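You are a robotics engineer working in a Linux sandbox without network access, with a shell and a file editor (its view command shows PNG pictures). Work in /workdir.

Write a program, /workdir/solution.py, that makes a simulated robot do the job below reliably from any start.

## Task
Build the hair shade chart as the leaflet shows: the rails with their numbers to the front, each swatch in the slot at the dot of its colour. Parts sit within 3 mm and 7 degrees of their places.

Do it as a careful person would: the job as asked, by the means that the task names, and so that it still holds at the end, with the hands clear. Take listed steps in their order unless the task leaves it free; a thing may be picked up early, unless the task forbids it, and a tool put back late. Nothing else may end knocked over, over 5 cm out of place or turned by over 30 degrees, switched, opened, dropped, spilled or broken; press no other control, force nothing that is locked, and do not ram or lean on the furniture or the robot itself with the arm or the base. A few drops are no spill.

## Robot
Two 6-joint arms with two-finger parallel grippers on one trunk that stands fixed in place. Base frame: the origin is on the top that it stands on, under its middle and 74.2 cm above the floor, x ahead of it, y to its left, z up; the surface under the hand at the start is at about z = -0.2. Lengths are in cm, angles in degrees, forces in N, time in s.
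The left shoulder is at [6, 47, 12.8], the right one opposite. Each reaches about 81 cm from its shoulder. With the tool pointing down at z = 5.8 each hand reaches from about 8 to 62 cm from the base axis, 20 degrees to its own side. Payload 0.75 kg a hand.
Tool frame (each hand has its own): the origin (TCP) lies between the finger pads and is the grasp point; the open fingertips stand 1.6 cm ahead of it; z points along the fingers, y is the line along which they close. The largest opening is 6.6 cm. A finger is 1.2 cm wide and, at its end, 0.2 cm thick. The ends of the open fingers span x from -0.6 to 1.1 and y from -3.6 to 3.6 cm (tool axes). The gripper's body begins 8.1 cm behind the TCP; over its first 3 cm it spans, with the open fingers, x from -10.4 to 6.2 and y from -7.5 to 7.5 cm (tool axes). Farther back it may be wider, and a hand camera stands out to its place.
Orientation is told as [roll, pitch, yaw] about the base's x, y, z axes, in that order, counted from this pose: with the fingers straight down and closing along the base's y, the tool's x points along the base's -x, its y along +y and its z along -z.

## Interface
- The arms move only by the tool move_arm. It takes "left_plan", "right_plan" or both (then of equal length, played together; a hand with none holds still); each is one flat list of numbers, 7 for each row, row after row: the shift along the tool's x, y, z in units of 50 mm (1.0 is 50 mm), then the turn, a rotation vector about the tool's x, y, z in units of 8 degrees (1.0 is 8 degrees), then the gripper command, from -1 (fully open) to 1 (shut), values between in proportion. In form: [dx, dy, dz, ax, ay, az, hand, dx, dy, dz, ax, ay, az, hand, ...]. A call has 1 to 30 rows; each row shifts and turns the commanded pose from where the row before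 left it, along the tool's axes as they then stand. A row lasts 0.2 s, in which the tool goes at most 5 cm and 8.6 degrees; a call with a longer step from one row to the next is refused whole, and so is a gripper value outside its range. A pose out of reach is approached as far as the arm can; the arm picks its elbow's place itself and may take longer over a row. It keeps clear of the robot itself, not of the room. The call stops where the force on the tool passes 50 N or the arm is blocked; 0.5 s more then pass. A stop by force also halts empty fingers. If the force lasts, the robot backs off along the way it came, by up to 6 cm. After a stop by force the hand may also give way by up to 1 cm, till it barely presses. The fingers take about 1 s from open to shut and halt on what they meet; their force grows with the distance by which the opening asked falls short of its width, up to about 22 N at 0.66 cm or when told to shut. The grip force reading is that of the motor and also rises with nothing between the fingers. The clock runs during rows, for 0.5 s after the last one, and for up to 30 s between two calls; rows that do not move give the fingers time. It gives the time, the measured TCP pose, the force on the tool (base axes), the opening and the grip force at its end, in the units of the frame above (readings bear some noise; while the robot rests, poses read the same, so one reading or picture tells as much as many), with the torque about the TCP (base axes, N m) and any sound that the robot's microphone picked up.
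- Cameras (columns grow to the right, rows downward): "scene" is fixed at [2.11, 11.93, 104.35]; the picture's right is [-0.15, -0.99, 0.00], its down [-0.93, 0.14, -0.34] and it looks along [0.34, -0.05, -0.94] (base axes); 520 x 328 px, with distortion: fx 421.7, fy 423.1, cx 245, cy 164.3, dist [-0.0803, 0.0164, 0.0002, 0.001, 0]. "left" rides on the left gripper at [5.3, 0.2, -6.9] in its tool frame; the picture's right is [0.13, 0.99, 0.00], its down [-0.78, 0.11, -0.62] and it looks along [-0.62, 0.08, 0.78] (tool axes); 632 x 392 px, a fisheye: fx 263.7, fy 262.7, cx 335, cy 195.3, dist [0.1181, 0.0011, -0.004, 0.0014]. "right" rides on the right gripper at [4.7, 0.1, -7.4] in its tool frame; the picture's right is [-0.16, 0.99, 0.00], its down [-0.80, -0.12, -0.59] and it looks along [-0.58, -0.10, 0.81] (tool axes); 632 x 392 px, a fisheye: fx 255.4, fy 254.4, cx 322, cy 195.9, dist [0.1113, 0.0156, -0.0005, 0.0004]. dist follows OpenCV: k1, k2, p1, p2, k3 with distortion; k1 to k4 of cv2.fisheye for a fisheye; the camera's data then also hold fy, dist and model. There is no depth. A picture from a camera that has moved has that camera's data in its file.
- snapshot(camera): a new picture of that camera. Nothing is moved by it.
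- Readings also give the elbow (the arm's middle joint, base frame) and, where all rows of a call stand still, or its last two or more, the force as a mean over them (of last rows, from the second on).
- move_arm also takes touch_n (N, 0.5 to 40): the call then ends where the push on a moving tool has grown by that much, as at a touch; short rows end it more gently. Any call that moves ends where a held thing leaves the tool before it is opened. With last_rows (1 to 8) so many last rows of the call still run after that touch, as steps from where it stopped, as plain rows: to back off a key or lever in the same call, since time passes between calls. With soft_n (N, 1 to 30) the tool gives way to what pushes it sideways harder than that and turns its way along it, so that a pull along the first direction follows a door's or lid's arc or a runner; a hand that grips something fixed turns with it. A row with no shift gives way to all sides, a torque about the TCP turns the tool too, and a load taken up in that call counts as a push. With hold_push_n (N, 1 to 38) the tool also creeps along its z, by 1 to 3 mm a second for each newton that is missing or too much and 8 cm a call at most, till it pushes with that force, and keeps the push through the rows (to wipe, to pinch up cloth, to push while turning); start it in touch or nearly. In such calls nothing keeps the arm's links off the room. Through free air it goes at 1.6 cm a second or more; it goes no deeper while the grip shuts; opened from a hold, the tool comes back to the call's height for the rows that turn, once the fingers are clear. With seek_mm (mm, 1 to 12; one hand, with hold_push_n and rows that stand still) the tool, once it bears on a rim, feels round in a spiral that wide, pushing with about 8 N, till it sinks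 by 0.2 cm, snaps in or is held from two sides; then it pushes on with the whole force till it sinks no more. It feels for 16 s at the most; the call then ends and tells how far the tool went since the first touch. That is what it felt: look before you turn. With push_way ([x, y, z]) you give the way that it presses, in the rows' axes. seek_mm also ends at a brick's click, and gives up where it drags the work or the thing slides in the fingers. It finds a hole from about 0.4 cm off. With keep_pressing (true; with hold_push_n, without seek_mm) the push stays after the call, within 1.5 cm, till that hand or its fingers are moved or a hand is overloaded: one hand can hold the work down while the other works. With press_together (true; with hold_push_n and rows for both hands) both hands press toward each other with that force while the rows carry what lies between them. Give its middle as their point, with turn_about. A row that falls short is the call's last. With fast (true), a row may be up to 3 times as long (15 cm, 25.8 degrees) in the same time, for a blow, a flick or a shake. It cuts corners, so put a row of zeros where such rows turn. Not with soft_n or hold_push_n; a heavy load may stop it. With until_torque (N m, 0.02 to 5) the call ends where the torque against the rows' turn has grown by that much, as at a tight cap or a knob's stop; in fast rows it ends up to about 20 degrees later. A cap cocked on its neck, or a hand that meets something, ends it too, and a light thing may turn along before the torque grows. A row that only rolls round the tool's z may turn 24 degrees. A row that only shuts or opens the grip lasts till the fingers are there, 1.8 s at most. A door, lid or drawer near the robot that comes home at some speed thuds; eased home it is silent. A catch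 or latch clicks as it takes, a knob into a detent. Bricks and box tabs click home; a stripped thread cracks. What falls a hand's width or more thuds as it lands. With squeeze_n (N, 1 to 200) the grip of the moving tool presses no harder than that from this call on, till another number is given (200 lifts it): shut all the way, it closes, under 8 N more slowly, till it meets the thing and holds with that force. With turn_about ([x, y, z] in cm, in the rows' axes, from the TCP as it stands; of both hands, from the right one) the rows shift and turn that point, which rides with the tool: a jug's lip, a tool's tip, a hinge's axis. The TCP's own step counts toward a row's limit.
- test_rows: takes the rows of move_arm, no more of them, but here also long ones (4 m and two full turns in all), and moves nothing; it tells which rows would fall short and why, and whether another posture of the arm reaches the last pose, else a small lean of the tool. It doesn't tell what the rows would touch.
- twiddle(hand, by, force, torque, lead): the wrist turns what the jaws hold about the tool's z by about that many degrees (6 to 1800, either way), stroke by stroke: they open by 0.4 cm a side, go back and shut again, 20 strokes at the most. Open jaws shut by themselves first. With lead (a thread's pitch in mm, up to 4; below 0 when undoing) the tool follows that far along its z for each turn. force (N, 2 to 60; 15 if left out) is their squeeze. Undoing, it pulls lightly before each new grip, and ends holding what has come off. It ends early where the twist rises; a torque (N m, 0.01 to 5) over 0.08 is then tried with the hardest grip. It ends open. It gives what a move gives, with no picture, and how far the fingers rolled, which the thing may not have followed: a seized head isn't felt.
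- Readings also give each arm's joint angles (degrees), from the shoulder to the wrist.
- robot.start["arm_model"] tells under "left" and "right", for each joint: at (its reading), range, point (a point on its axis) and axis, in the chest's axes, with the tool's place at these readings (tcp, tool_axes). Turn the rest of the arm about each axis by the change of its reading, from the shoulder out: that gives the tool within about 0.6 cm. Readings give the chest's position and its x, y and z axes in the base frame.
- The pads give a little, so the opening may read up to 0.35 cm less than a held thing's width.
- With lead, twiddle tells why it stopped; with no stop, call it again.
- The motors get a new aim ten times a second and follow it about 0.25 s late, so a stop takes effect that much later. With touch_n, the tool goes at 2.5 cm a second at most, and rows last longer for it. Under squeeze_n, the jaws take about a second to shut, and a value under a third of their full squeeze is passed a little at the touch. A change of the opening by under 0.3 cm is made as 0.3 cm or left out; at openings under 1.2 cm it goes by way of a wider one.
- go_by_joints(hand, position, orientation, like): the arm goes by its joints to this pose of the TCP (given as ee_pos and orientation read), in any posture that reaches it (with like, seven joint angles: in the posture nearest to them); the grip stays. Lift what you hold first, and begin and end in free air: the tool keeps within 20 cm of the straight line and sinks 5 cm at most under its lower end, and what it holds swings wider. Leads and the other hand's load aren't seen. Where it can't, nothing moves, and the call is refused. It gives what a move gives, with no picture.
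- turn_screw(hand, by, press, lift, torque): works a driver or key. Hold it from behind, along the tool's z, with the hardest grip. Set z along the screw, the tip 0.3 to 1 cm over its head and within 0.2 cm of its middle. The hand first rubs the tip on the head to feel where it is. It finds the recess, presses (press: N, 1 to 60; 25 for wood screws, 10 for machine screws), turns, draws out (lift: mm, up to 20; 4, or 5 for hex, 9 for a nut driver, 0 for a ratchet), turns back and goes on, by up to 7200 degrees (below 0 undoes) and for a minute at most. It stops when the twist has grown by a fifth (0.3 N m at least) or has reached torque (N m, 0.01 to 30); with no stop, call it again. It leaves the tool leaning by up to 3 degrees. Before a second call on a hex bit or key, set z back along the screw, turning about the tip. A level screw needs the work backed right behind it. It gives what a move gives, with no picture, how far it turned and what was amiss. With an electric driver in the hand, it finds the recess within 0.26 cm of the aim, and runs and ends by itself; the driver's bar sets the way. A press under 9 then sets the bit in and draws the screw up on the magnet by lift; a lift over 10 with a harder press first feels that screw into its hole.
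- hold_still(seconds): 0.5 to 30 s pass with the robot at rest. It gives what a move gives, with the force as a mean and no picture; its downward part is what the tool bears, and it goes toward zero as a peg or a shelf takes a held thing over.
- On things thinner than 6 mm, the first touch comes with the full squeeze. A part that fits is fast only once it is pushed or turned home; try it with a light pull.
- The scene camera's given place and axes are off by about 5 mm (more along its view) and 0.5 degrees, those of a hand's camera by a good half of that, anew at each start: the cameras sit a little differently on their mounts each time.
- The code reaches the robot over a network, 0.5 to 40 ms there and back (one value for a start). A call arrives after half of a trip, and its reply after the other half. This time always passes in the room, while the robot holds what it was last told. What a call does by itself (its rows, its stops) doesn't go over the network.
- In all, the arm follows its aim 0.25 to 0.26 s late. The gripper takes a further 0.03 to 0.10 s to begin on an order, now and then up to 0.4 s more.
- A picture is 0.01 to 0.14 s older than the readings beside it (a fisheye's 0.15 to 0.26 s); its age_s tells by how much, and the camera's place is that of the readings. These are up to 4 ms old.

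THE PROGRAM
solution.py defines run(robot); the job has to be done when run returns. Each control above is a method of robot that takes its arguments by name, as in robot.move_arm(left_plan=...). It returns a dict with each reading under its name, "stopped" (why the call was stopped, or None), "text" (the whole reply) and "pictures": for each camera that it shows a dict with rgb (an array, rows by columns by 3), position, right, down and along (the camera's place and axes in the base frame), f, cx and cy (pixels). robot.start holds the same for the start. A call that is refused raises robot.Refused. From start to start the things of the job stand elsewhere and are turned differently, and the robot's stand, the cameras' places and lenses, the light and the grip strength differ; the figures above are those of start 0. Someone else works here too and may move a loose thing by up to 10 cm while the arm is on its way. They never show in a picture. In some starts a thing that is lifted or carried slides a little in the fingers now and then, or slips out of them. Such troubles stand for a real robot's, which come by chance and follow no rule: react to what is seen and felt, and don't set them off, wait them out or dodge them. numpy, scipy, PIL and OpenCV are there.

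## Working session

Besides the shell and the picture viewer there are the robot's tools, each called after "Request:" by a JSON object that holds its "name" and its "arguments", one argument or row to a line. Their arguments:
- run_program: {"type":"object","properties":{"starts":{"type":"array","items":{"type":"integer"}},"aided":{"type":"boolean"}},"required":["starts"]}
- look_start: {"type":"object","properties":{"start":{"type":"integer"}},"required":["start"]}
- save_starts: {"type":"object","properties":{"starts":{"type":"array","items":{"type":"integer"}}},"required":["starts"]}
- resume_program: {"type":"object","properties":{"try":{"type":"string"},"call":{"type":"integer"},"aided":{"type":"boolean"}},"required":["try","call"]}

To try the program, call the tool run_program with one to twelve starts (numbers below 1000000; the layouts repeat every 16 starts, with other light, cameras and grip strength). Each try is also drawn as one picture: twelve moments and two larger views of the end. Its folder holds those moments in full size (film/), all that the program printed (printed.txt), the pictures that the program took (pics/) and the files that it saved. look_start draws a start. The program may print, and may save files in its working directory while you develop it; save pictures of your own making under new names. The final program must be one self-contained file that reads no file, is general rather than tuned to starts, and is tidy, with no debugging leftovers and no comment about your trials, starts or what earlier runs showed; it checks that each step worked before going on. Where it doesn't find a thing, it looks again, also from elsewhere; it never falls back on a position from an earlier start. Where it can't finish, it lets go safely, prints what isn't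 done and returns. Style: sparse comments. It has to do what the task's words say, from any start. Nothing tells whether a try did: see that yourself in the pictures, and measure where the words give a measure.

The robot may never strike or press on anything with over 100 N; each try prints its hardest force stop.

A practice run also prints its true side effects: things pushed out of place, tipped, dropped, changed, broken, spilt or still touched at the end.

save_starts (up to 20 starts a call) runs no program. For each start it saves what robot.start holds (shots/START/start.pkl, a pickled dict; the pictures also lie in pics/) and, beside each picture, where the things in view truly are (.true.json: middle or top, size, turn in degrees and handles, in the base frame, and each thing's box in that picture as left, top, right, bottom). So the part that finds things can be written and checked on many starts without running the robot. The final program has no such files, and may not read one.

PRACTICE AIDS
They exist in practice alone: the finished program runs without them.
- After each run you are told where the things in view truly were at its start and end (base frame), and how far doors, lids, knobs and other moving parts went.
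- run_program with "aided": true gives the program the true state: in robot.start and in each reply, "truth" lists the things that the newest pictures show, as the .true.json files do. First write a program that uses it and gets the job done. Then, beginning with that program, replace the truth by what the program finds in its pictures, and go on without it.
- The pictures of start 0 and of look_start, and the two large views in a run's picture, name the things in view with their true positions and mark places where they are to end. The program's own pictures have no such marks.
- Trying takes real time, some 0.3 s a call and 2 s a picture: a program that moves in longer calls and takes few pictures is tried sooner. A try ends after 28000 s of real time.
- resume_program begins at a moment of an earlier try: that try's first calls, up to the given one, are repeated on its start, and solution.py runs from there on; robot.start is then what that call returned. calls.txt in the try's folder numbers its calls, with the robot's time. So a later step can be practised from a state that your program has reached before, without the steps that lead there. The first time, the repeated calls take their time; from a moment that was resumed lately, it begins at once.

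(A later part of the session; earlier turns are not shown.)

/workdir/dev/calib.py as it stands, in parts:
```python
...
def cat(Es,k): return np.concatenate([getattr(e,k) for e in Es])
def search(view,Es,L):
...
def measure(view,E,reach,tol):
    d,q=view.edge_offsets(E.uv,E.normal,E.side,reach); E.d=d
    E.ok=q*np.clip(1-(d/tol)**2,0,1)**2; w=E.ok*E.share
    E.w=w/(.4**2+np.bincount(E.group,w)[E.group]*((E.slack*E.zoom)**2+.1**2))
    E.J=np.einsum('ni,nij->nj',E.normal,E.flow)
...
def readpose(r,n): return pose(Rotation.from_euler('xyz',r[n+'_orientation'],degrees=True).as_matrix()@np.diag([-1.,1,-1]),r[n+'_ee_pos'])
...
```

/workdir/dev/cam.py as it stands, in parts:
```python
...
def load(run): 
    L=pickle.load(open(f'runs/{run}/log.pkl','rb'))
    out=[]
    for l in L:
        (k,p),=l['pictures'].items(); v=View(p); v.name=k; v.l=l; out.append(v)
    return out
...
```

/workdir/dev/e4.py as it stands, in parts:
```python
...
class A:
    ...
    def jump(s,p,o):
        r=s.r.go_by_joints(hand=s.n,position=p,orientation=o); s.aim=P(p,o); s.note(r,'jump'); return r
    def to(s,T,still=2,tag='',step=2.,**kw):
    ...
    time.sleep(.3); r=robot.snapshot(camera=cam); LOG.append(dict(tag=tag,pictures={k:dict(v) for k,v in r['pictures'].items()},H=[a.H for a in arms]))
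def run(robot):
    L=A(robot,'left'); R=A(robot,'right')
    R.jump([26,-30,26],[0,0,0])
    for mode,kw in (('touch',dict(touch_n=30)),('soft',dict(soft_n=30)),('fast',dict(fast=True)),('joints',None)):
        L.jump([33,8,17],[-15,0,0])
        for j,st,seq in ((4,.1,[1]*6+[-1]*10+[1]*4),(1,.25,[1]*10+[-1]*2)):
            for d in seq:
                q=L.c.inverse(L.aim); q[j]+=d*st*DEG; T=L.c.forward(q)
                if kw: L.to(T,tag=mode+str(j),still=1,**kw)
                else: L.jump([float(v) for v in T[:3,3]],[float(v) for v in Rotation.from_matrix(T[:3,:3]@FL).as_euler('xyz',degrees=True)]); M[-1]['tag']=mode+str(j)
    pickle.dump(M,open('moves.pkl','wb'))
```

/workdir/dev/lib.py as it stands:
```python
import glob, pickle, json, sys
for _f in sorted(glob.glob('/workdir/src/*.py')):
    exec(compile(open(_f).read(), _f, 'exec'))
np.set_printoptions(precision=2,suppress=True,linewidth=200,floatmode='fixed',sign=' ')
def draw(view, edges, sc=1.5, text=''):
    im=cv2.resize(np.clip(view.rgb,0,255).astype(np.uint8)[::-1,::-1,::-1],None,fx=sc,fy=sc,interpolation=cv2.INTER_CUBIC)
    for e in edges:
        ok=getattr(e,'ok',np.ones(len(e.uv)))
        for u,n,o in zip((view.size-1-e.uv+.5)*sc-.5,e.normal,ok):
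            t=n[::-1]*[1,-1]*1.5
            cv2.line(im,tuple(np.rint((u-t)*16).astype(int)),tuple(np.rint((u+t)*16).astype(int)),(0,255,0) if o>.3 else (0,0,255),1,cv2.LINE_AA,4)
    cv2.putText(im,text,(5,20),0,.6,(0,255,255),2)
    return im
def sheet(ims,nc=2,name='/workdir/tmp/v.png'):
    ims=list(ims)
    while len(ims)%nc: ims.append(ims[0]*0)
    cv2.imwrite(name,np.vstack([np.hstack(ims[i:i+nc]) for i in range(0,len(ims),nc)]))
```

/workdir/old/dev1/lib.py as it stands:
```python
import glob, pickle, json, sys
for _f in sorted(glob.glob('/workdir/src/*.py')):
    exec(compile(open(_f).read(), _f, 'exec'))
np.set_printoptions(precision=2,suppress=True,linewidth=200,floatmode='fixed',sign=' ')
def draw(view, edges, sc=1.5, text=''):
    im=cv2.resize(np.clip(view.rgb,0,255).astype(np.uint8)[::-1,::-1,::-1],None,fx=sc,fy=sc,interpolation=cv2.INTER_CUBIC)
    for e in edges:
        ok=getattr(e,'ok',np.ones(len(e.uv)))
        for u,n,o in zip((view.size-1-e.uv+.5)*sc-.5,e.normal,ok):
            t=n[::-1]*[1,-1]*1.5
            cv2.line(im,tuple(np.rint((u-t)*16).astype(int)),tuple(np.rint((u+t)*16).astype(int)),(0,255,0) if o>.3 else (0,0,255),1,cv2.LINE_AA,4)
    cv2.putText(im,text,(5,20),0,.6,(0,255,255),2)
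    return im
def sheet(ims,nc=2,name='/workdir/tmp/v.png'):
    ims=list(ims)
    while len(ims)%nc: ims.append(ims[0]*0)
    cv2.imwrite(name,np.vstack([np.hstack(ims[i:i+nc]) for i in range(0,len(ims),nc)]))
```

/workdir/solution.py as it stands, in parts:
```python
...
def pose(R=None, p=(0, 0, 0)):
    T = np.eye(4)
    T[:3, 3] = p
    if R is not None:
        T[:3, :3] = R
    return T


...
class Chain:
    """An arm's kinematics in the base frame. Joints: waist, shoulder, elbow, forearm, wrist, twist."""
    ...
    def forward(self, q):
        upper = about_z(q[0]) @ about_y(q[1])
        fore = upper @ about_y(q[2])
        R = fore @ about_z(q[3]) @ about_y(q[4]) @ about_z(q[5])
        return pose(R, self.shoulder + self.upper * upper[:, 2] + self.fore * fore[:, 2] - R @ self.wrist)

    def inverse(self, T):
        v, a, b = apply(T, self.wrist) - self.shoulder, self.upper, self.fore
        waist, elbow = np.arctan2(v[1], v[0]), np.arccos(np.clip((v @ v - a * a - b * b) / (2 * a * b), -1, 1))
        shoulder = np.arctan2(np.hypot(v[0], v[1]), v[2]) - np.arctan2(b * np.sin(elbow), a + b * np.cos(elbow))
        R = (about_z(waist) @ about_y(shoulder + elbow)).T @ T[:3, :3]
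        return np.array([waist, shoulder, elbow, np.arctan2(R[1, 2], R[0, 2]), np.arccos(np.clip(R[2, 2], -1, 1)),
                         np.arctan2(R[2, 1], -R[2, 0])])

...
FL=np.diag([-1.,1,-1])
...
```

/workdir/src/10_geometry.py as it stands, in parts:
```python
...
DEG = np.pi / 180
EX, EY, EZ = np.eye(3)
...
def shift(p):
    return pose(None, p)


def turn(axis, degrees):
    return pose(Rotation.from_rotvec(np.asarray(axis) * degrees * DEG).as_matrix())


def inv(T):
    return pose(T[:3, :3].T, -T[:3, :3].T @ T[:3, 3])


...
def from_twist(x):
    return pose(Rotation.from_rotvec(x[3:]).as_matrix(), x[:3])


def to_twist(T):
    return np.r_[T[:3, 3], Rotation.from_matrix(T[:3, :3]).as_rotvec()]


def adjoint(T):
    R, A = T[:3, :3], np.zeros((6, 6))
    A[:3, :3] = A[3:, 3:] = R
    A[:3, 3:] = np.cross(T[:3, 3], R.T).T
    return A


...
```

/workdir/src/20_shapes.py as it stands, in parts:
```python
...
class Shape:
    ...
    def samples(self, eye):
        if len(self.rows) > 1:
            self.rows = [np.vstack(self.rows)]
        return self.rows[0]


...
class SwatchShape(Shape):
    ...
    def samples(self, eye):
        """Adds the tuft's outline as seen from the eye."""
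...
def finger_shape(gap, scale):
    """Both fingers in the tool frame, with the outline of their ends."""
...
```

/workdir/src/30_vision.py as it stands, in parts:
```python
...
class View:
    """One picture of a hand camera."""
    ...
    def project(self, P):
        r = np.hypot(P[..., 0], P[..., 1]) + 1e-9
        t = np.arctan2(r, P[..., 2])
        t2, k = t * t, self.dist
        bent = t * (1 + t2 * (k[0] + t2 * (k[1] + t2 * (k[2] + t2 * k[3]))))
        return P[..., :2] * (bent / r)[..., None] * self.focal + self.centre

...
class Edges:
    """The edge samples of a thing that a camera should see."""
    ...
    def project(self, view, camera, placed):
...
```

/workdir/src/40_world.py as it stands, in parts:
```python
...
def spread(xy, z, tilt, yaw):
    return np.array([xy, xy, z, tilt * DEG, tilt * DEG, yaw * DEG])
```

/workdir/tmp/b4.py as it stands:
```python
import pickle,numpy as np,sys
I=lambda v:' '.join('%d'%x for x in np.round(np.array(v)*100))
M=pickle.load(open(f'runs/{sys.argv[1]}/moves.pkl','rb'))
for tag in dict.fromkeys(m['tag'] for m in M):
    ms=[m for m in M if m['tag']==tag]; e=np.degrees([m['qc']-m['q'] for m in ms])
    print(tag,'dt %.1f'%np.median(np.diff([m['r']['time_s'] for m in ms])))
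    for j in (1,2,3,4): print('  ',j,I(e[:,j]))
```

View /workdir/tmp/v.png

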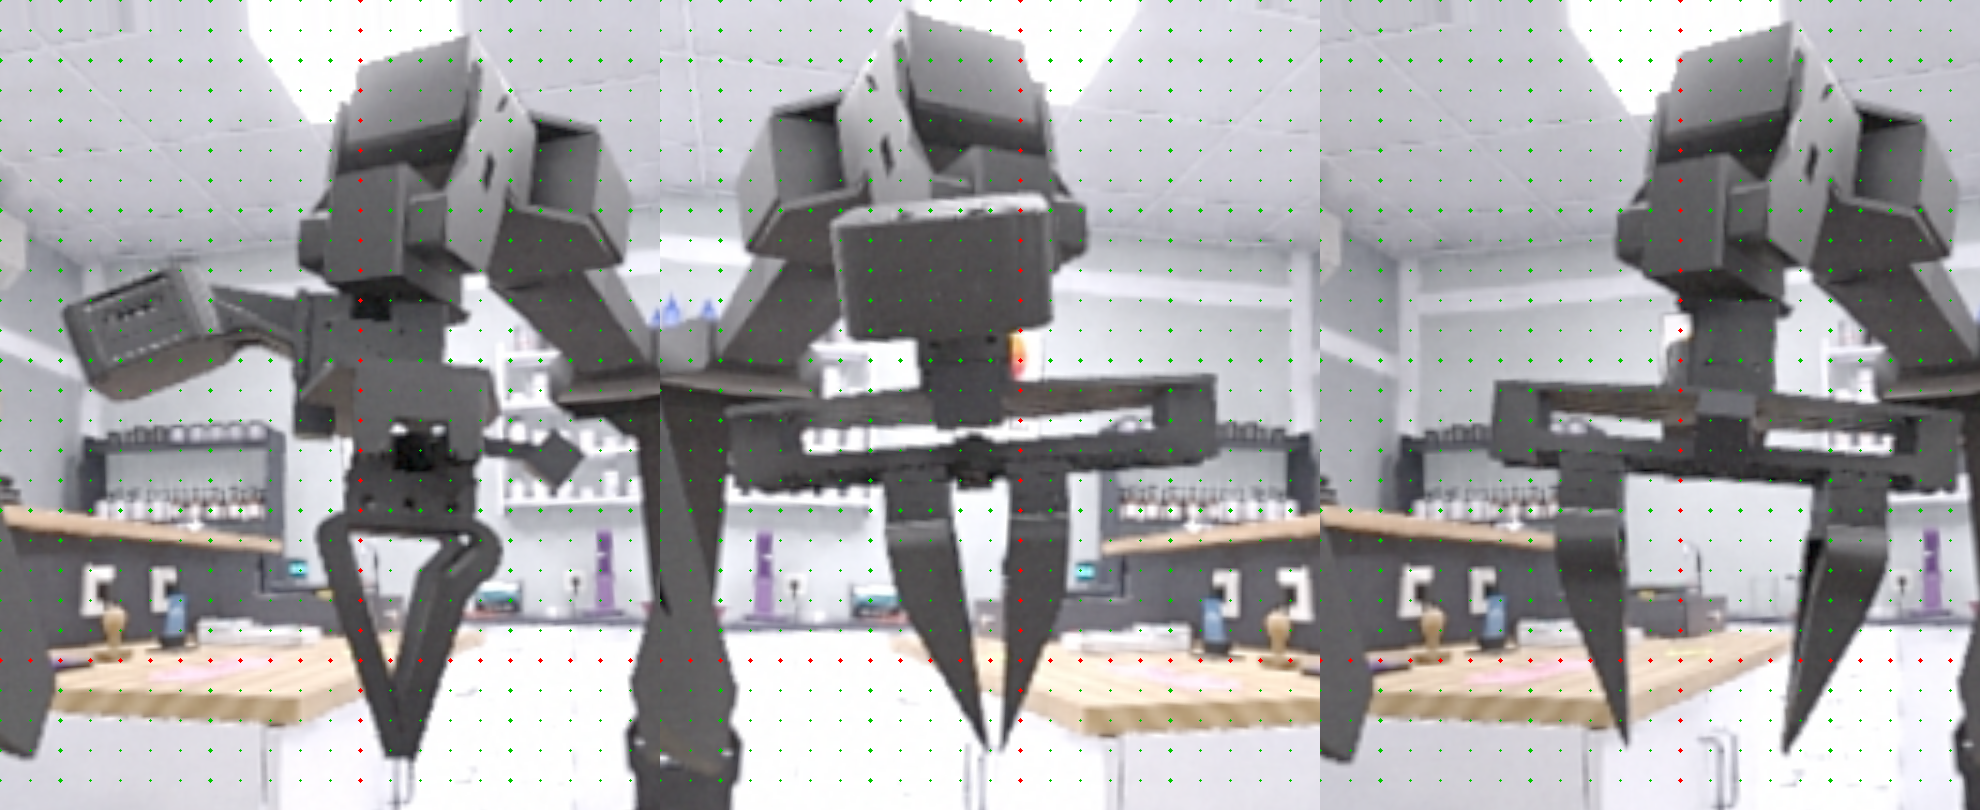

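```bash
cd /workdir && export OMP_NUM_THREADS=1 && cat > tmp/b6.py <<'E'
__name__='x'; exec(open('/workdir/dev/calib.py').read())
known={(4,'left'):[.08,-.34,-.25,-.03,.02,.04],(4,'right'):[.2,-.24,-.03,.12,.4,.19],(14,'left'):[-.42,.17,0,0,-.12,.08],(14,'right'):[.21,.26,.4,.16,-.38,-.16]}
cams=[]
for st in range(16):
    S=pickle.load(open(f'shots/{st}/start.pkl','rb'))
    for n in('left','right'):
        v=View(S['pictures'][n]); X=inv(readpose(S,n))@v.read; c=dict(X0=X,sig=spread(.28,.28,.25,.25),v=[(v,S[n+'_finger_gap'])],id=(st,n))
        if (st,n) in known:
            a=np.array(known[st,n]); a[3:]*=DEG; c['X0']=X@from_twist(a); c['sig']=spread(.06,.06,.1,.1)
            if n=='right': c['v']+=[(View(l['pictures'][n]),l['read']['right_finger_gap']) for l in pickle.load(open(f'runs/004_start{st}/log.pkl','rb')) if l['tag'][0]=='g' and l['read']['right_finger_gap']>1]
        c['X']=c['X0'].copy(); cams.append(c)
free=['fx0','fx1','fz','foy','fox','ffx','ffy','fty','fiy']; N=len(free)
for c in cams:
    v,g=c['v'][0]; E=Edges(None,finger_shape(g,1).samples(0)); E.project(v,c['X'],np.eye(4))
    x=search(v,[E],adjoint(c['X'])*spread(.28,.28,.25,.25)); c['X']=c['X']@from_twist(-adjoint(inv(c['X']))@x); v._chamfer=None
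for reach in(8,6,5,4,3,3,2,2):
    H=np.eye(N)/.5**2; gr=np.zeros(N); rs=[]
    for c in cams:
        Es=[];Js=[]
        for v,g in c['v']:
            E=Edges(None,finger_shape(g,1).samples(0)); E.project(v,c['X'],np.eye(4)); measure(v,E,reach,reach*1.3); J=np.zeros((len(E.P),N))
            for i,p in enumerate(free):
                G[p]+=1e-3; J[:,i]=((finger_shape(g,1).samples(0)[:,:3]-E.P)*E.J[:,:3]).sum(1)*1e3; G[p]-=1e-3
            E.d=E.d+.2*E.side; Es.append(E); Js.append(J)
        c['Es']=Es; J=np.vstack(Js); Jc=-cat(Es,'J')@adjoint(c['X']); w=cat(Es,'w'); d=cat(Es,'d'); rs.append((cat(Es,'ok').mean(),np.sqrt(np.average(d*d,weights=w))))
        Hc=np.linalg.inv(Jc.T@(Jc*w[:,None])+np.diag(c['sig']**-2.)); Hx=Jc.T@(J*w[:,None]); gc=Jc.T@(w*d)-to_twist(inv(c['X0'])@c['X'])/c['sig']**2
        H+=J.T@(J*w[:,None])-Hx.T@Hc@Hx; gr+=J.T@(w*d)-Hx.T@Hc@gc; c['lin']=Hc,Hx,gc
    x=np.linalg.solve(H,gr)
    for i,p in enumerate(free): G[p]+=x[i]
    for c in cams: Hc,Hx,gc=c['lin']; c['X']=c['X']@from_twist(Hc@(gc-Hx@x))
    print(np.mean(rs,0),np.min(rs,0),', '.join('%s=%.2f'%(p,G[p]) for p in free))
print(np.sqrt(np.diag(np.linalg.inv(H))))
e=np.array([(c['X']-c['X0'])[:3,3] for c in cams]); print(e.mean(0),e.std(0)); print([(c['id'],(c['X']-c['X0'])[:3,3]) for c in cams if c['id'] in known])
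p=np.array([c['X0'][:3,3] for c in cams]); print(p.min(0),p.max(0)); p=np.array([c['X0'][:3,2] for c in cams]); print(p.min(0),p.max(0))
sheet([draw(c['v'][k][0],[c['Es'][k]],1.5)[150:480,200:750] for c,k in((cams[0],0),(cams[3],0),(cams[9],3),(cams[9],5),(cams[12],0),(cams[29],4))],3)
E
python3 tmp/b6.py
```

```text
[ 0.83  1.46] [ 0.55  0.67] fx0=0.82, fx1=-0.05, fz=1.48, foy=2.95, fox=1.89, ffx=-1.28, ffy=0.29, fty=0.41, fiy=-0.04
[ 0.82  1.04] [ 0.55  0.25] fx0=0.74, fx1=-0.08, fz=1.50, foy=2.21, fox=2.06, ffx=-1.31, ffy=0.31, fty=0.67, fiy=-0.04
[ 0.81  0.85] [ 0.50  0.22] fx0=0.70, fx1=-0.08, fz=1.50, foy=1.94, fox=2.14, ffx=-1.32, ffy=0.31, fty=0.80, fiy=-0.03
[ 0.80  0.71] [ 0.44  0.21] fx0=0.68, fx1=-0.09, fz=1.53, foy=1.86, fox=2.16, ffx=-1.35, ffy=0.33, fty=0.86, fiy=-0.02
[ 0.78  0.56] [ 0.26  0.21] fx0=0.68, fx1=-0.08, fz=1.53, foy=1.85, fox=2.16, ffx=-1.37, ffy=0.34, fty=0.87, fiy=-0.02
[ 0.78  0.54] [ 0.25  0.20] fx0=0.67, fx1=-0.08, fz=1.53, foy=1.79, fox=2.18, ffx=-1.38, ffy=0.34, fty=0.90, fiy=-0.02
[ 0.74  0.43] [ 0.15  0.14] fx0=0.67, fx1=-0.09, fz=1.53, foy=1.81, fox=2.17, ffx=-1.40, ffy=0.35, fty=0.89, fiy=-0.02
[ 0.75  0.41] [ 0.37  0.13] fx0=0.67, fx1=-0.09, fz=1.53, foy=1.81, fox=2.17, ffx=-1.40, ffy=0.35, fty=0.87, fiy=-0.02
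[ 0.04  0.04  0.04  0.14  0.06  0.06  0.03  0.06  0.01]
[-0.10 -0.06  0.17] [ 0.22  0.18  0.24]
[((4, 'left'), array([ 0.03, -0.00, -0.08])), ((4, 'right'), array([ 0.07, -0.01, -0.06])), ((14, 'left'), array([ 0.01,  0.01, -0.07])), ((14, 'right'), array([ 0.04, -0.02, -0.05]))]
[ 4.19 -0.66 -7.56] [ 5.59  0.98 -6.68]
[-0.64 -0.10  0.77] [-0.51  0.10  0.86]
```

View /workdir/tmp/v.png

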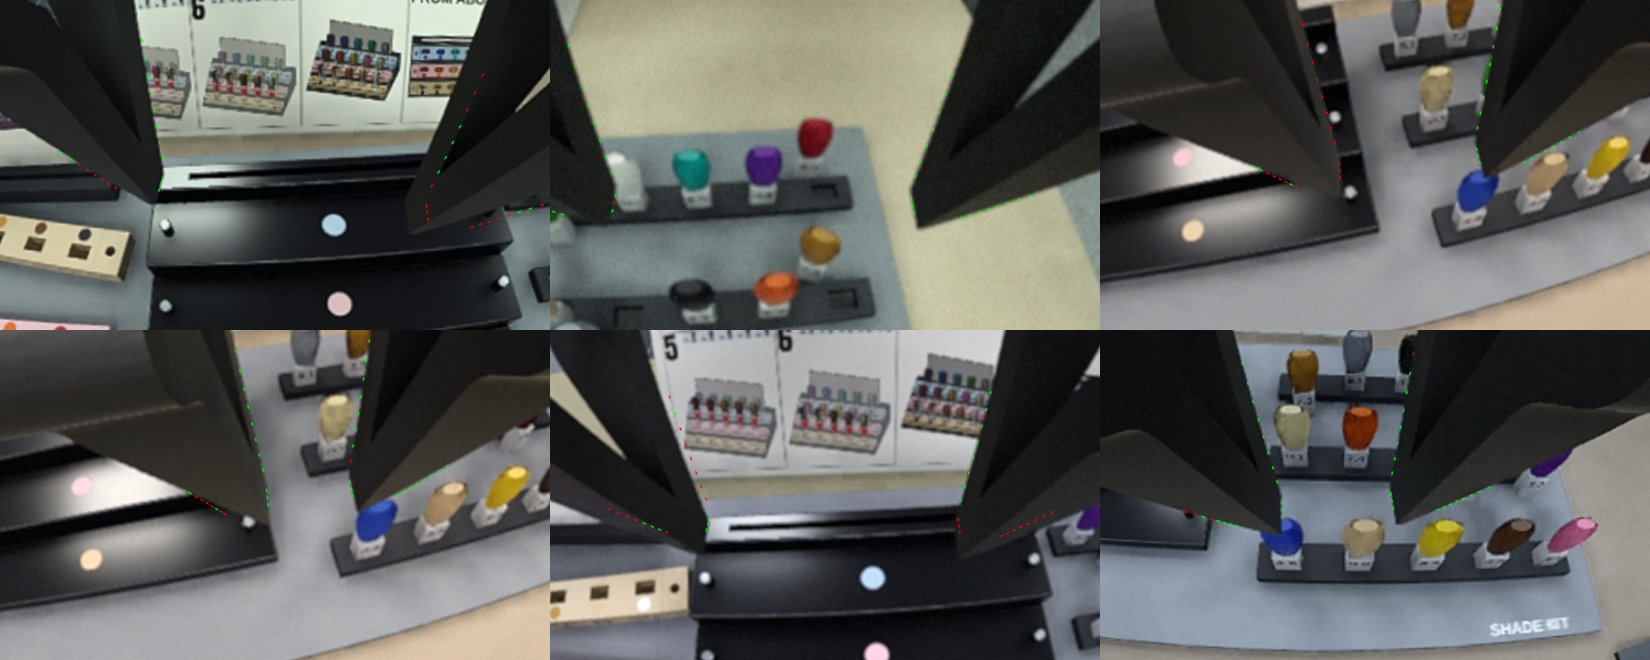

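```bash
cd /workdir && export OMP_NUM_THREADS=1 && sed -i "s/^cams=\[\]/cams=[]; G.update(fx0=.82,fx1=-.08,fz=1.53,ffx=-1.38,ffy=.34,fox=2.1,foy=2.5,fty=.1)/; s/; cams.append(c)/; n=='right' and cams.append(c)/; s/,'fty','fiy'\]/,'fiy']/" tmp/b6.py && sed -i "s/^        H+=J.T@(J\*w\[:,None\])-Hx.T@Hc@Hx; gr+=J.T@(w\*d)-Hx.T@Hc@gc;/        u=rs[-1][0]>.75; H+=u*(J.T@(J*w[:,None])-Hx.T@Hc@Hx); gr+=u*(J.T@(w*d)-Hx.T@Hc@gc);/; s/^sheet.*/print(np.array(rs).T); print(np.mean([c['Es'][0].d for c in cams],0))/" tmp/b6.py && python3 tmp/b6.py
```

```text
[ 0.92  1.25] [ 0.75  0.64] fx0=0.92, fx1=-0.09, fz=1.50, foy=2.35, fox=2.03, ffx=-1.29, ffy=0.30, fiy=-0.02
[ 0.92  0.67] [ 0.72  0.10] fx0=0.93, fx1=-0.09, fz=1.49, foy=2.39, fox=2.00, ffx=-1.30, ffy=0.31, fiy=-0.02
[ 0.91  0.56] [ 0.69  0.10] fx0=0.93, fx1=-0.08, fz=1.49, foy=2.41, fox=1.99, ffx=-1.31, ffy=0.32, fiy=-0.02
[ 0.90  0.47] [ 0.68  0.11] fx0=0.93, fx1=-0.08, fz=1.49, foy=2.44, fox=1.98, ffx=-1.32, ffy=0.32, fiy=-0.02
[ 0.89  0.36] [ 0.66  0.10] fx0=0.93, fx1=-0.08, fz=1.49, foy=2.49, fox=1.96, ffx=-1.32, ffy=0.32, fiy=-0.02
[ 0.89  0.34] [ 0.67  0.10] fx0=0.93, fx1=-0.08, fz=1.49, foy=2.52, fox=1.95, ffx=-1.32, ffy=0.32, fiy=-0.02
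[ 0.87  0.28] [ 0.64  0.10] fx0=0.93, fx1=-0.08, fz=1.49, foy=2.57, fox=1.93, ffx=-1.33, ffy=0.32, fiy=-0.02
[ 0.88  0.25] [ 0.64  0.10] fx0=0.93, fx1=-0.08, fz=1.49, foy=2.62, fox=1.91, ffx=-1.33, ffy=0.33, fiy=-0.02
[ 0.05  0.06  0.06  0.30  0.11  0.09  0.04  0.01]
[-0.06 -0.01  0.11] [ 0.21  0.19  0.24]
[((4, 'right'), array([ 0.07, -0.00, -0.11])), ((14, 'right'), array([ 0.05, -0.02, -0.09]))]
[ 4.19 -0.23 -7.44] [ 5.34  0.98 -6.68]
[-0.62 -0.10  0.77] [-0.51  0.01  0.86]
[[ 0.81  0.84  0.86  0.98  0.64  0.95  0.87  0.94  0.98  0.78  0.94  0.85  0.88  0.89  0.87  0.94]
 [ 0.22  0.39  0.22  0.20  0.41  0.17  0.25  0.25  0.10  0.41  0.25  0.17  0.31  0.24  0.23  0.22]]
[ 0.06 -0.05 -0.08 -0.03  0.00 -0.32 -0.01 -0.04 -0.02  0.00 -0.17 -1.33 -1.02 -0.53 -0.68 -0.97 -1.78 -0.69 -1.37 -0.02 -0.22 -0.00 -0.25  0.05 -0.20 -0.21  0.10  0.02  0.05 -0.24  0.19  0.19  0.17
  0.19  0.15  0.12  0.11  0.10]
```

```bash
cd /workdir && export OMP_NUM_THREADS=1 && cat > tmp/b7.py <<'E'
import pickle,numpy as np
np.set_printoptions(linewidth=250,suppress=True,precision=2)
for j in(0,1,2):
    X=[]
    for run in('005_start3','005_start17'):
        M=pickle.load(open(f'runs/{run}/moves.pkl','rb'))
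        for s in(1,-1):
            x=np.array([np.degrees(m['qc']-m['q']) for a,m in zip(M,M[1:]) if m['tag']=='j%d'%j and s*np.degrees(m['q']-a['q'])[j]>[.05,.12,.12][j] and s*(m['qc']-a['qc'])[j]>0])
            X.append(x-x.mean(0))
    X=np.vstack(X); print(j,len(X),'sd',X.std(0),'corr',np.corrcoef(X.T)[j])
I=lambda v:' '.join('%4d'%x for x in np.round(np.array(v)*100))
from scipy.spatial.transform import Rotation as R
M=pickle.load(open(f'runs/004_start14/moves.pkl','rb'))
for m in M:
    if m['tag']=='fine': print(I(m['cp']),'|',I(m['cp']-m['r']['left_ee_pos']),m['r']['left_orientation'],m['r']['left_joint angles'])
E
python3 tmp/b7.py
```

```text
0 27 sd [0.06 0.05 0.09 0.07 0.13 0.09] corr [ 1.    0.04 -0.15 -0.36  0.39 -0.19]
1 20 sd [0.02 0.09 0.06 0.07 0.15 0.09] corr [-0.2   1.    0.01  0.25  0.71 -0.39]
2 32 sd [0.03 0.08 0.14 0.09 0.18 0.06] corr [-0.09 -0.32  1.   -0.01 -0.47 -0.33]
3763  587 1330 |    3    0  -35 [-0.1, 0.1, -97.2] [52.5, 34.6, 0.0, 56.4, -0.1, 89.2, -44.8]
3783  587 1330 |   20    8  -28 [-0.1, 0.2, -97.2] [52.5, 34.8, 0.0, 56.1, -0.1, 89.3, -44.8]
3803  587 1330 |   22    9  -20 [-0.1, 0.2, -97.2] [52.4, 35.2, 0.0, 55.7, -0.1, 89.4, -44.8]
3823  587 1330 |   25   10  -12 [-0.1, 0.2, -97.1] [52.2, 35.5, 0.0, 55.3, -0.1, 89.5, -45.0]
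3803  587 1330 |    3   13  -12 [0.0, 0.1, -97.1] [52.2, 35.4, 0.0, 55.3, -0.1, 89.3, -45.0]
3783  587 1330 |  -18   14   -7 [0.0, 0.0, -97.1] [52.2, 35.4, 0.0, 55.4, -0.1, 89.2, -45.0]
3763  587 1330 |  -31    6   20 [-0.2, 0.2, -97.1] [52.2, 35.4, 0.0, 55.9, -0.1, 88.9, -45.0]
3743  587 1330 |  -45   -1   44 [-0.3, 0.4, -97.2] [52.2, 35.4, 0.0, 56.4, -0.1, 88.8, -45.0]
3723  587 1330 |  -45   -2   71 [-0.6, 0.6, -97.1] [52.4, 35.4, 0.0, 57.1, -0.1, 88.4, -44.7]
3703  587 1330 |  -39   -2   68 [-0.6, 0.7, -97.1] [52.6, 35.0, 0.0, 57.6, -0.1, 88.2, -44.5]
3683  587 1330 |  -35   -2   66 [-0.5, 0.6, -97.1] [52.9, 34.6, 0.0, 58.3, -0.1, 88.0, -44.3]
3663  587 1330 |  -32   -3   63 [-0.5, 0.6, -97.1] [53.1, 34.2, 0.0, 59.0, -0.1, 87.7, -44.1]
3683  587 1330 |  -10   -3   63 [-0.5, 0.6, -97.1] [53.1, 34.2, 0.0, 59.0, -0.1, 87.7, -44.1]
3703  587 1330 |   14   -7   49 [-0.6, 0.8, -97.1] [53.1, 34.2, 0.0, 58.7, -0.1, 88.2, -44.1]
3723  587 1330 |   31   -6   42 [-0.6, 0.7, -97.1] [53.1, 34.2, 0.0, 58.6, -0.1, 88.2, -44.1]
3743  587 1330 |   40    6    7 [-0.3, 0.4, -97.2] [53.0, 34.2, 0.0, 57.8, -0.1, 88.5, -44.2]
3743  607 1330 |   21   18    3 [-0.2, 0.3, -97.1] [52.8, 34.2, 0.0, 57.9, -0.1, 88.4, -44.4]
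3743  627 1330 |    9   34    5 [-0.1, 0.2, -97.1] [52.7, 34.2, 0.0, 57.9, -0.1, 88.2, -44.5]
3743  647 1330 |    9   32   50 [-0.4, 0.5, -97.1] [52.5, 34.2, 0.0, 58.8, -0.1, 87.8, -44.6]
3743  667 1330 |    5   37   67 [-0.5, 0.6, -97.1] [52.4, 34.0, 0.0, 59.3, -0.1, 87.5, -44.8]
3743  647 1330 |   12    7   69 [-0.7, 0.8, -97.2] [52.4, 33.9, 0.0, 59.4, -0.1, 87.7, -44.8]
3743  627 1330 |    8   -8   54 [-0.6, 0.7, -97.2] [52.4, 33.9, 0.0, 59.2, -0.1, 87.8, -44.8]
3743  607 1330 |   -4  -15    9 [-0.3, 0.4, -97.1] [52.4, 34.0, 0.0, 58.3, -0.1, 88.2, -44.8]
3743  587 1330 |  -11  -25   -7 [-0.1, 0.2, -97.1] [52.4, 34.0, 0.0, 57.8, -0.1, 88.4, -44.8]
3743  567 1330 |  -26  -26  -14 [-0.1, 0.2, -97.1] [52.4, 34.6, 0.0, 56.7, -0.1, 88.9, -44.8]
3743  547 1330 |  -20  -25   -7 [-0.1, 0.2, -97.1] [52.6, 35.0, 0.0, 56.1, -0.1, 89.1, -44.6]
3743  527 1330 |  -17  -24  -10 [-0.1, 0.2, -97.1] [52.8, 35.4, 0.0, 55.4, -0.1, 89.4, -44.4]
3743  507 1330 |  -22  -33  -18 [-0.1, 0.2, -97.1] [52.8, 35.7, 0.0, 54.7, -0.1, 89.8, -44.3]
3743  527 1330 |  -28   -3  -18 [0.1, 0.0, -97.1] [52.8, 35.7, 0.0, 54.7, -0.1, 89.5, -44.3]
3743  547 1330 |  -20    9   12 [-0.1, 0.2, -97.1] [52.8, 35.7, 0.0, 55.3, -0.1, 89.2, -44.3]
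3743  567 1330 |  -14   22   33 [-0.2, 0.3, -97.1] [52.8, 35.7, 0.0, 55.7, -0.1, 89.0, -44.3]
3743  587 1330 |   -5   28   67 [-0.5, 0.6, -97.1] [52.8, 35.7, 0.0, 56.4, -0.1, 88.7, -44.3]
3743  587 1350 |    3   20   92 [-0.7, 0.8, -97.1] [52.8, 35.6, 0.0, 56.6, -0.1, 88.9, -44.3]
3743  587 1370 |   11   10  112 [-0.9, 1.1, -97.1] [52.8, 35.6, 0.0, 56.6, -0.1, 89.2, -44.3]
3743  587 1390 |   14    3  119 [-1.1, 1.2, -97.1] [52.8, 35.6, 0.0, 56.4, -0.1, 89.7, -44.3]
3743  587 1410 |   16    4  113 [-1.1, 1.2, -97.1] [52.8, 35.6, 0.0, 55.9, -0.1, 90.2, -44.3]
3743  587 1390 |   13    7   92 [-1.0, 1.1, -97.1] [52.8, 35.6, 0.0, 55.9, -0.1, 90.1, -44.3]
3743  587 1370 |    3   18   72 [-0.7, 0.8, -97.1] [52.8, 35.6, 0.0, 55.9, -0.1, 89.6, -44.3]
3743  587 1350 |   -5   27   54 [-0.5, 0.6, -97.1] [52.8, 35.6, 0.0, 55.9, -0.1, 89.3, -44.3]
3743  587 1330 |   -2   27   64 [-0.5, 0.6, -97.1] [52.8, 35.5, 0.0, 56.6, -0.1, 88.7, -44.3]
3743  587 1310 |   -5   27   54 [-0.5, 0.6, -97.1] [52.8, 35.5, 0.0, 56.8, -0.1, 88.4, -44.3]
3743  587 1290 |   -5   26   54 [-0.5, 0.6, -97.1] [52.8, 35.5, 0.0, 57.1, -0.1, 88.1, -44.3]
3743  587 1270 |   -4   29   44 [-0.4, 0.5, -97.1] [52.8, 35.5, 0.0, 57.4, -0.1, 87.7, -44.3]
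3743  587 1250 |   -5   30   44 [-0.4, 0.5, -97.1] [52.8, 35.5, 0.0, 57.8, -0.1, 87.3, -44.3]
3743  587 1270 |   -1   25   72 [-0.4, 0.5, -97.1] [52.8, 35.5, 0.0, 57.9, -0.1, 87.3, -44.3]
3743  587 1290 |    7   12   93 [-0.8, 0.9, -97.1] [52.8, 35.5, 0.0, 57.9, -0.1, 87.7, -44.3]
3743  587 1310 |   10    7  113 [-0.9, 1.0, -97.1] [52.8, 35.5, 0.0, 57.9, -0.1, 87.9, -44.3]
3743  587 1330 |   17   -2  121 [-1.1, 1.3, -97.1] [52.8, 35.5, 0.0, 57.7, -0.1, 88.5, -44.3]
```

```bash
cd /workdir && python3 - <<'E'
s=open('dev/e4.py').read()
s=s[:s.index('def run')]
s+='''def run(robot):
    L=A(robot,'left'); R=A(robot,'right')
    R.jump([26,-30,26],[0,0,0])
    L.jump([33,8,17],[-15,0,0])
    for d in [1]*20+[-1]*20: L.to(shift([0,0,.05*d])@L.aim,tag='z',still=1)
    for d in [1]*12+[-1]*12: L.to(shift([0,0,.25*d])@L.aim,tag='Z',still=1)
    for d in [1]*24+[-1]*24: L.to(L.aim@turn(EZ,.13*d),tag='rz',still=1)
    for d in [1]*12+[-1]*12: L.to(L.aim@turn(EZ,1.13*d),tag='RZ',still=1)
    pickle.dump(M,open('moves.pkl','wb'))
'''
open('dev/e5.py','w').write(s)
E
cat src/10_geometry.py tmp/chain.py dev/e5.py > solution.py; sed -i 's/for j in (1,2,3,4)/for j in range(6)/' tmp/b4.py
```

```text
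(no output)
```

Request:
{"name": "run_program", "arguments": {
  "starts": [3]
}}

```text
start 3: the program ran to its end; ended at 128 s after 138 calls; force stops 0; side effects: none; picture: runs/007_start3/film.png
truly, at the start (base frame, cm): header sign middle [36.7, 26.9, 5.1], turned 102.0 degrees; natural shade rail middle [31.2, 24.8, 0.9], turned 93.0 degrees; hair swatch middle [37.3, -28.6, 3.4], turned 102.0 degrees; hair swatch middle [30.4, -34.7, 3.4], turned -78.0 degrees; hair swatch middle [35.3, -19.8, 3.4], turned 102.0 degrees; hair swatch middle [28.5, -25.9, 3.4], turned -78.0 degrees; hair swatch middle [39.2, -37.5, 3.4], turned 102.0 degrees; warm shade rail middle [22.9, 23.8, 0.9], turned 102.0 degrees; hair swatch middle [44.7, -36.0, 3.4], turned 108.0 degrees; hair swatch middle [44.1, -22.5, 3.4], turned -78.0 degrees; hair swatch middle [29.4, -30.3, 3.4], turned -78.0 degrees; hair swatch middle [31.4, -39.2, 3.4], turned -78.0 degrees; hair swatch middle [46.1, -31.3, 3.4], turned -79.0 degrees; cool shade rail middle [16.4, 22.4, 0.9], turned -78.0 degrees; hair swatch middle [36.3, -24.2, 3.4], turned 102.0 degrees; hair swatch middle [27.5, -21.5, 3.4], turned -78.0 degrees
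truly, at the end (base frame, cm): header sign middle [36.7, 26.9, 5.1], turned 102.0 degrees; natural shade rail middle [31.2, 24.8, 0.9], turned 93.0 degrees; hair swatch middle [37.3, -28.6, 3.4], turned 102.0 degrees; hair swatch middle [30.4, -34.7, 3.4], turned -78.0 degrees; hair swatch middle [35.3, -19.8, 3.4], turned 102.0 degrees; hair swatch middle [28.5, -25.9, 3.4], turned -78.0 degrees; hair swatch middle [39.2, -37.5, 3.4], turned 102.0 degrees; warm shade rail middle [22.9, 23.8, 0.9], turned 102.0 degrees; hair swatch middle [44.7, -36.0, 3.4], turned 108.0 degrees; hair swatch middle [44.1, -22.5, 3.4], turned -78.0 degrees; hair swatch middle [29.4, -30.3, 3.4], turned -78.0 degrees; hair swatch middle [31.4, -39.2, 3.4], turned -78.0 degrees; hair swatch middle [46.1, -31.3, 3.4], turned -79.0 degrees; cool shade rail middle [16.4, 22.4, 0.9], turned -78.0 degrees; hair swatch middle [36.3, -24.2, 3.4], turned 102.0 degrees; hair swatch middle [27.5, -21.5, 3.4], turned -78.0 degrees
```

```bash
cd /workdir && python3 tmp/b4.py 007_start3
```

```text
jump dt 1.6
   0 38 24
   1 -80 -179
   2 -15 -6
   3 2 -9
   4 -12 -39
   5 39 31
z dt 0.9
   0 26 26 24 24 25 25 21 21 21 26 25 22 22 22 18 19 20 20 23 20 20 20 19 19 19 21 21 17 19 19 19 20 20 22 19 19 20 18 22 22
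   1 -175 -177 -179 -181 -182 -183 -179 -178 -179 -180 -180 -181 -182 -183 -186 -183 -177 -174 -171 -176 -175 -174 -175 -174 -172 -168 -167 -169 -170 -169 -168 -165 -164 -162 -158 -157 -156 -158 -156 -154
   2 -23 -30 -34 -42 -52 -60 -69 -77 -85 -69 -81 -80 -88 -96 -97 -104 -103 -110 -87 -89 -81 -72 -62 -54 -46 -42 -34 -23 -14 -6 2 2 10 5 -12 -5 4 -4 -1 7
   3 -10 -10 -6 -6 -4 -4 -10 -9 -8 -10 -9 -1 0 0 3 3 2 3 -7 2 1 1 -1 -1 -2 -4 -5 2 -1 -2 -2 -4 -4 -12 -3 -4 -5 -5 -14 -14
   4 -24 -15 -24 -15 -18 -9 -13 -20 -11 -24 -13 -20 -11 -2 -1 4 -3 1 -18 -18 -27 -37 -32 -41 -50 -30 -39 -41 -32 -41 -50 -39 -48 -39 -32 -41 -37 -40 -38 -47
   5 41 39 27 25 26 24 22 23 21 29 26 22 21 19 5 4 7 6 14 9 11 13 12 14 15 14 16 12 23 25 26 26 28 30 23 25 26 35 40 41
Z dt 0.9
   0 18 18 18 21 23 21 15 21 19 17 16 17 17 19 18 18 18 20 19 19 21 19 18 21
   1 -163 -166 -169 -179 -180 -169 -175 -166 -166 -166 -159 -164 -165 -152 -154 -150 -147 -143 -139 -136 -131 -125 -117 -111
   2 -33 -71 -110 -111 -109 -126 -114 -120 -124 -113 -107 -99 -47 -43 -18 -17 -9 -11 -13 -31 -16 10 15 -3
   3 -3 -4 2 3 -3 6 13 7 8 14 13 12 9 3 9 0 -3 -3 -5 -13 -15 -12 -11 -11
   4 -6 -2 9 6 -3 9 9 -3 2 -2 -1 -3 -39 -14 -28 -26 -35 -36 -37 -27 -34 -42 -45 -44
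   5 29 17 3 6 0 -15 -22 -24 -27 -28 -28 -27 -20 -11 -9 1 13 15 25 34 38 48 27 40
rz dt 0.9
   0 21 21 20 16 11 11 11 10 10 10 10 13 13 13 12 12 12 12 12 13 13 10 11 13 13 13 13 13 13 13 14 14 14 11 13 13 12 12 14 14 14 12 12 12 12 12 13 12
   1 -111 -111 -110 -113 -108 -108 -108 -111 -111 -111 -112 -108 -108 -108 -110 -110 -110 -107 -107 -111 -111 -108 -114 -109 -109 -109 -108 -108 -108 -108 -110 -110 -110 -112 -110 -110 -114 -114 -111 -111 -114 -116 -116 -116 -116 -116 -113 -115
   2 -3 -3 -46 -46 -57 -57 -57 -61 -61 -61 -57 -63 -63 -64 -60 -60 -60 -65 -65 -58 -58 -63 -55 -62 -62 -62 -65 -65 -65 -65 -62 -62 -62 -58 -62 -62 -54 -54 -57 -57 -54 -52 -52 -52 -52 -52 -55 -53
   3 -11 -11 15 9 -12 -12 -12 5 5 5 -16 -24 -24 -24 -2 -2 -2 -20 -20 -15 -15 -4 -4 12 12 12 12 12 12 12 8 8 8 16 -18 -18 -18 -18 -22 -22 -6 -1 -1 -1 -1 -1 -3 -3
   4 -44 -44 16 11 21 21 21 26 26 26 14 23 23 23 16 16 16 6 6 -2 -2 4 -12 -11 -11 -11 5 5 5 5 21 21 21 27 -10 -10 0 0 4 4 -37 -41 -41 -41 -41 -41 -35 -36
   5 53 66 2 13 22 35 48 5 18 31 39 55 68 81 8 21 34 31 44 28 41 28 44 5 -8 -21 -37 -50 -63 -76 -29 -42 -55 -72 0 -13 -28 -41 -32 -45 -53 -7 -20 -33 -46 -59 -10 -24
RZ dt 0.9
   0 12 13 11 12 14 13 12 16 7 10 14 14 11 15 14 11 10 16 10 13 15 14 18 13
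   1 -111 -110 -110 -115 -107 -114 -109 -112 -112 -112 -112 -110 -114 -114 -110 -109 -114 -108 -116 -115 -119 -113 -117 -118
   2 -60 -57 -58 -50 -63 -52 -59 -56 -56 -54 -58 -59 -55 -52 -54 -56 -51 -64 -51 -51 -47 -55 -48 -49
   3 1 10 5 -8 -17 14 -15 -23 13 5 3 -5 1 -7 -7 -15 -22 -30 3 3 -8 -2 -11 5
   4 -11 16 -7 -14 1 -35 -30 -4 -25 -14 -2 -3 2 -12 -34 -30 -25 -42 -7 -22 15 26 18 9
   5 54 7 31 45 45 15 48 49 38 39 21 23 -44 -46 -53 -45 -35 -25 -73 -16 -29 -53 -67 -52
```

```bash
cd /workdir && export OMP_NUM_THREADS=1 && cat > tmp/b8.py <<'E'
exec(open('solution.py').read())
np.set_printoptions(linewidth=250,suppress=True,precision=2)
c=Chain(pickle.load(open('shots/3/start.pkl','rb')),'left')
rd=lambda v,s:np.round(v/s)*s
H={}
for s in(.25,.5,.573,1):
    H['rpy%g'%s]=lambda R,s=s:Rotation.from_euler('xyz',rd(Rotation.from_matrix(R@FL).as_euler('xyz',degrees=True),s),degrees=True).as_matrix()@FL
    H['rv%g'%s]=lambda R,s=s:Rotation.from_rotvec(rd(Rotation.from_matrix(R).as_rotvec(),s*DEG)).as_matrix()
    H['rvF%g'%s]=lambda R,s=s:Rotation.from_rotvec(rd(Rotation.from_matrix(R@FL).as_rotvec(),s*DEG)).as_matrix()@FL
for s in(.005,.01,1/256,1/128):
    H['quat%g'%s]=lambda R,s=s:Rotation.from_quat(rd(Rotation.from_matrix(R).as_quat(),s)).as_matrix()
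    H['mat%g'%s]=lambda R,s=s:Rotation.from_matrix(rd(R,s)).as_matrix()
M=sum([pickle.load(open(f'runs/{r}/moves.pkl','rb')) for r in('005_start3','006_start3','007_start3')],[])
M=[m for m in M if m['tag'] in('j0','j1','j5','rz','RZ','touch1','soft1','fast1','joints1')]
for k,f in H.items():
    a=np.array([c.inverse(pose(f(c.forward(m['qc'])[:3,:3]),c.forward(m['qc'])[:3,3]))-m['qc'] for m in M]); b=np.array([m['q']-m['qc'] for m in M])
    print(k,np.array([np.corrcoef(a[:,j],b[:,j])[0,1] for j in(3,4,5)]),end='; ')
print()
for a,m in zip(M,M[1:]):
    if m['tag']=='rz': print(m['r']['left_joint angles'],m['r']['left_ee_pos'],m['r']['left_orientation'],m['r']['left_ft_torque'],m['r']['left_wrist_force'])
E
python3 tmp/b8.py | head -28
```

```text
rpy0.25 [0.06 0.02 0.09]; rv0.25 [ 0.06  0.03 -0.12]; rvF0.25 [ 0.    0.04 -0.1 ]; rpy0.5 [0.02 0.02 0.  ]; rv0.5 [-0.09  0.06 -0.01]; rvF0.5 [-0.12  0.01 -0.02]; rpy0.573 [ 0.01  0.04 -0.07]; rv0.573 [ 0.13 -0.22  0.05]; rvF0.573 [-0.09 -0.03 -0.04]; rpy1 [-0.13  0.09 -0.09]; rv1 [0.14 0.04 0.17]; rvF1 [ 0.07 -0.02 -0.03]; quat0.005 [-0.14 -0.07 -0.07]; mat0.005 [-0.06 -0.18 -0.05]; quat0.01 [ 0.2  -0.01 -0.02]; mat0.01 [-0.01  0.02 -0.05]; quat0.00390625 [ 0.01  0.22 -0.03]; mat0.00390625 [0.09 0.11 0.02]; quat0.0078125 [ 0.01 -0.28  0.01]; mat0.0078125 [0.09 0.08 0.01]; 
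[51.6, 16.2, 0.0, 82.5, 9.8, 71.4, 49.4] [32.82, 7.99, 16.03] [-13.7, 1.0, 0.1] [0.01, 0.01, 0.04] [1.4, -2.4, 1.1]
[51.6, 16.2, 0.0, 82.5, 9.8, 71.4, 49.4] [32.82, 7.99, 16.03] [-13.7, 1.0, 0.1] [0.03, 0.02, 0.03] [1.3, -1.6, 1.2]
[51.6, 16.2, 0.0, 82.9, 10.0, 70.8, 48.7] [32.79, 7.93, 15.84] [-14.0, 0.9, -0.5] [0.03, 0.03, 0.04] [2.3, -2.3, 0.8]
[51.5, 16.2, 0.0, 83.0, 10.0, 70.8, 48.6] [32.82, 7.97, 15.81] [-13.9, 0.9, -0.5] [0.05, 0.0, 0.04] [1.6, -2.7, 1.7]
[51.5, 16.2, 0.0, 83.0, 9.7, 70.8, 48.6] [32.9, 8.05, 15.78] [-13.8, 0.7, -0.5] [-0.03, -0.02, 0.0] [1.2, -1.1, -0.2]
[51.5, 16.2, 0.0, 83.0, 9.7, 70.8, 48.6] [32.9, 8.05, 15.78] [-13.8, 0.7, -0.5] [-0.07, -0.07, 0.02] [0.4, -1.1, 0.1]
[51.5, 16.2, 0.0, 83.0, 9.7, 70.8, 48.6] [32.9, 8.05, 15.78] [-13.8, 0.7, -0.5] [-0.04, -0.03, 0.0] [1.2, -1.1, -0.6]
[51.5, 16.2, 0.0, 83.0, 9.9, 70.7, 48.2] [32.87, 8.02, 15.75] [-13.9, 0.7, -1.0] [0.03, -0.02, 0.04] [1.0, -1.5, 0.3]
[51.5, 16.2, 0.0, 83.0, 9.9, 70.7, 48.2] [32.87, 8.02, 15.75] [-13.9, 0.7, -1.0] [0.04, 0.01, 0.0] [0.9, -1.0, 0.0]
[51.5, 16.2, 0.0, 83.0, 9.9, 70.7, 48.2] [32.87, 8.02, 15.75] [-13.9, 0.7, -1.0] [0.07, -0.02, 0.05] [0.9, -1.3, 0.1]
[51.5, 16.2, 0.0, 83.0, 9.7, 70.8, 48.0] [32.9, 8.08, 15.74] [-13.7, 0.6, -1.1] [-0.04, 0.01, 0.06] [0.8, -1.3, 0.1]
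[51.5, 16.2, 0.0, 83.0, 9.7, 70.8, 48.0] [32.9, 8.08, 15.74] [-13.7, 0.5, -1.1] [-0.05, -0.01, 0.06] [1.2, -1.6, 0.2]
[51.5, 16.2, 0.0, 83.0, 9.7, 70.8, 48.0] [32.9, 8.08, 15.74] [-13.7, 0.5, -1.1] [-0.06, -0.01, 0.06] [1.1, -0.4, -0.5]
[51.5, 16.2, 0.0, 83.0, 9.7, 70.8, 48.0] [32.9, 8.08, 15.74] [-13.7, 0.5, -1.1] [-0.06, -0.01, 0.09] [0.9, -0.7, 0.6]
[51.5, 16.2, 0.0, 83.0, 9.9, 70.8, 47.2] [32.85, 8.05, 15.75] [-13.8, 0.5, -1.9] [0.03, 0.05, 0.02] [0.1, -0.3, 0.2]
[51.5, 16.2, 0.0, 83.0, 9.9, 70.8, 47.2] [32.85, 8.05, 15.75] [-13.8, 0.5, -1.9] [0.04, 0.02, 0.0] [1.1, -1.6, -0.3]
[51.5, 16.2, 0.0, 83.0, 9.9, 70.8, 47.2] [32.85, 8.05, 15.75] [-13.8, 0.5, -1.9] [0.07, 0.01, 0.02] [1.3, -1.1, 1.0]
[51.5, 16.2, 0.0, 83.0, 9.7, 71.0, 47.1] [32.86, 8.13, 15.73] [-13.6, 0.4, -2.1] [-0.01, 0.0, 0.03] [-0.3, 0.6, -1.2]
[51.5, 16.2, 0.0, 83.0, 9.7, 71.0, 47.1] [32.86, 8.13, 15.73] [-13.6, 0.4, -2.1] [-0.05, 0.02, 0.09] [-0.6, -0.1, -0.2]
[51.5, 16.2, 0.0, 83.0, 9.8, 71.0, 46.7] [32.84, 8.11, 15.74] [-13.6, 0.4, -2.4] [0.0, 0.0, 0.04] [1.0, -0.7, -0.2]
[51.5, 16.2, 0.0, 83.0, 9.8, 71.0, 46.7] [32.84, 8.11, 15.74] [-13.6, 0.4, -2.4] [0.01, -0.03, 0.04] [-0.4, 0.6, -0.6]
[51.5, 16.2, 0.0, 83.0, 9.8, 71.0, 46.6] [32.83, 8.1, 15.74] [-13.7, 0.4, -2.6] [0.02, -0.03, 0.05] [0.2, -1.0, -0.7]
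[51.5, 16.2, 0.0, 83.0, 9.8, 71.0, 46.6] [32.81, 8.11, 15.73] [-13.6, 0.5, -2.6] [-0.02, -0.02, 0.1] [-0.4, 0.6, -0.9]
[51.5, 16.2, 0.0, 83.0, 10.0, 71.1, 46.0] [32.74, 8.09, 15.74] [-13.7, 0.5, -3.1] [0.02, -0.03, 0.05] [0.1, 0.5, -0.5]
[51.5, 16.2, 0.0, 83.0, 10.0, 71.1, 46.0] [32.74, 8.09, 15.74] [-13.7, 0.5, -3.1] [0.06, 0.02, 0.02] [0.7, -1.1, 0.5]
[51.5, 16.2, 0.0, 83.0, 10.0, 71.1, 46.0] [32.74, 8.09, 15.74] [-13.7, 0.5, -3.1] [0.09, 0.02, -0.02] [0.5, -0.8, 0.0]
[51.5, 16.2, 0.0, 83.0, 10.0, 71.0, 46.0] [32.77, 8.06, 15.74] [-13.8, 0.4, -3.1] [0.01, 0.03, -0.03] [1.2, -1.2, 0.6]
```

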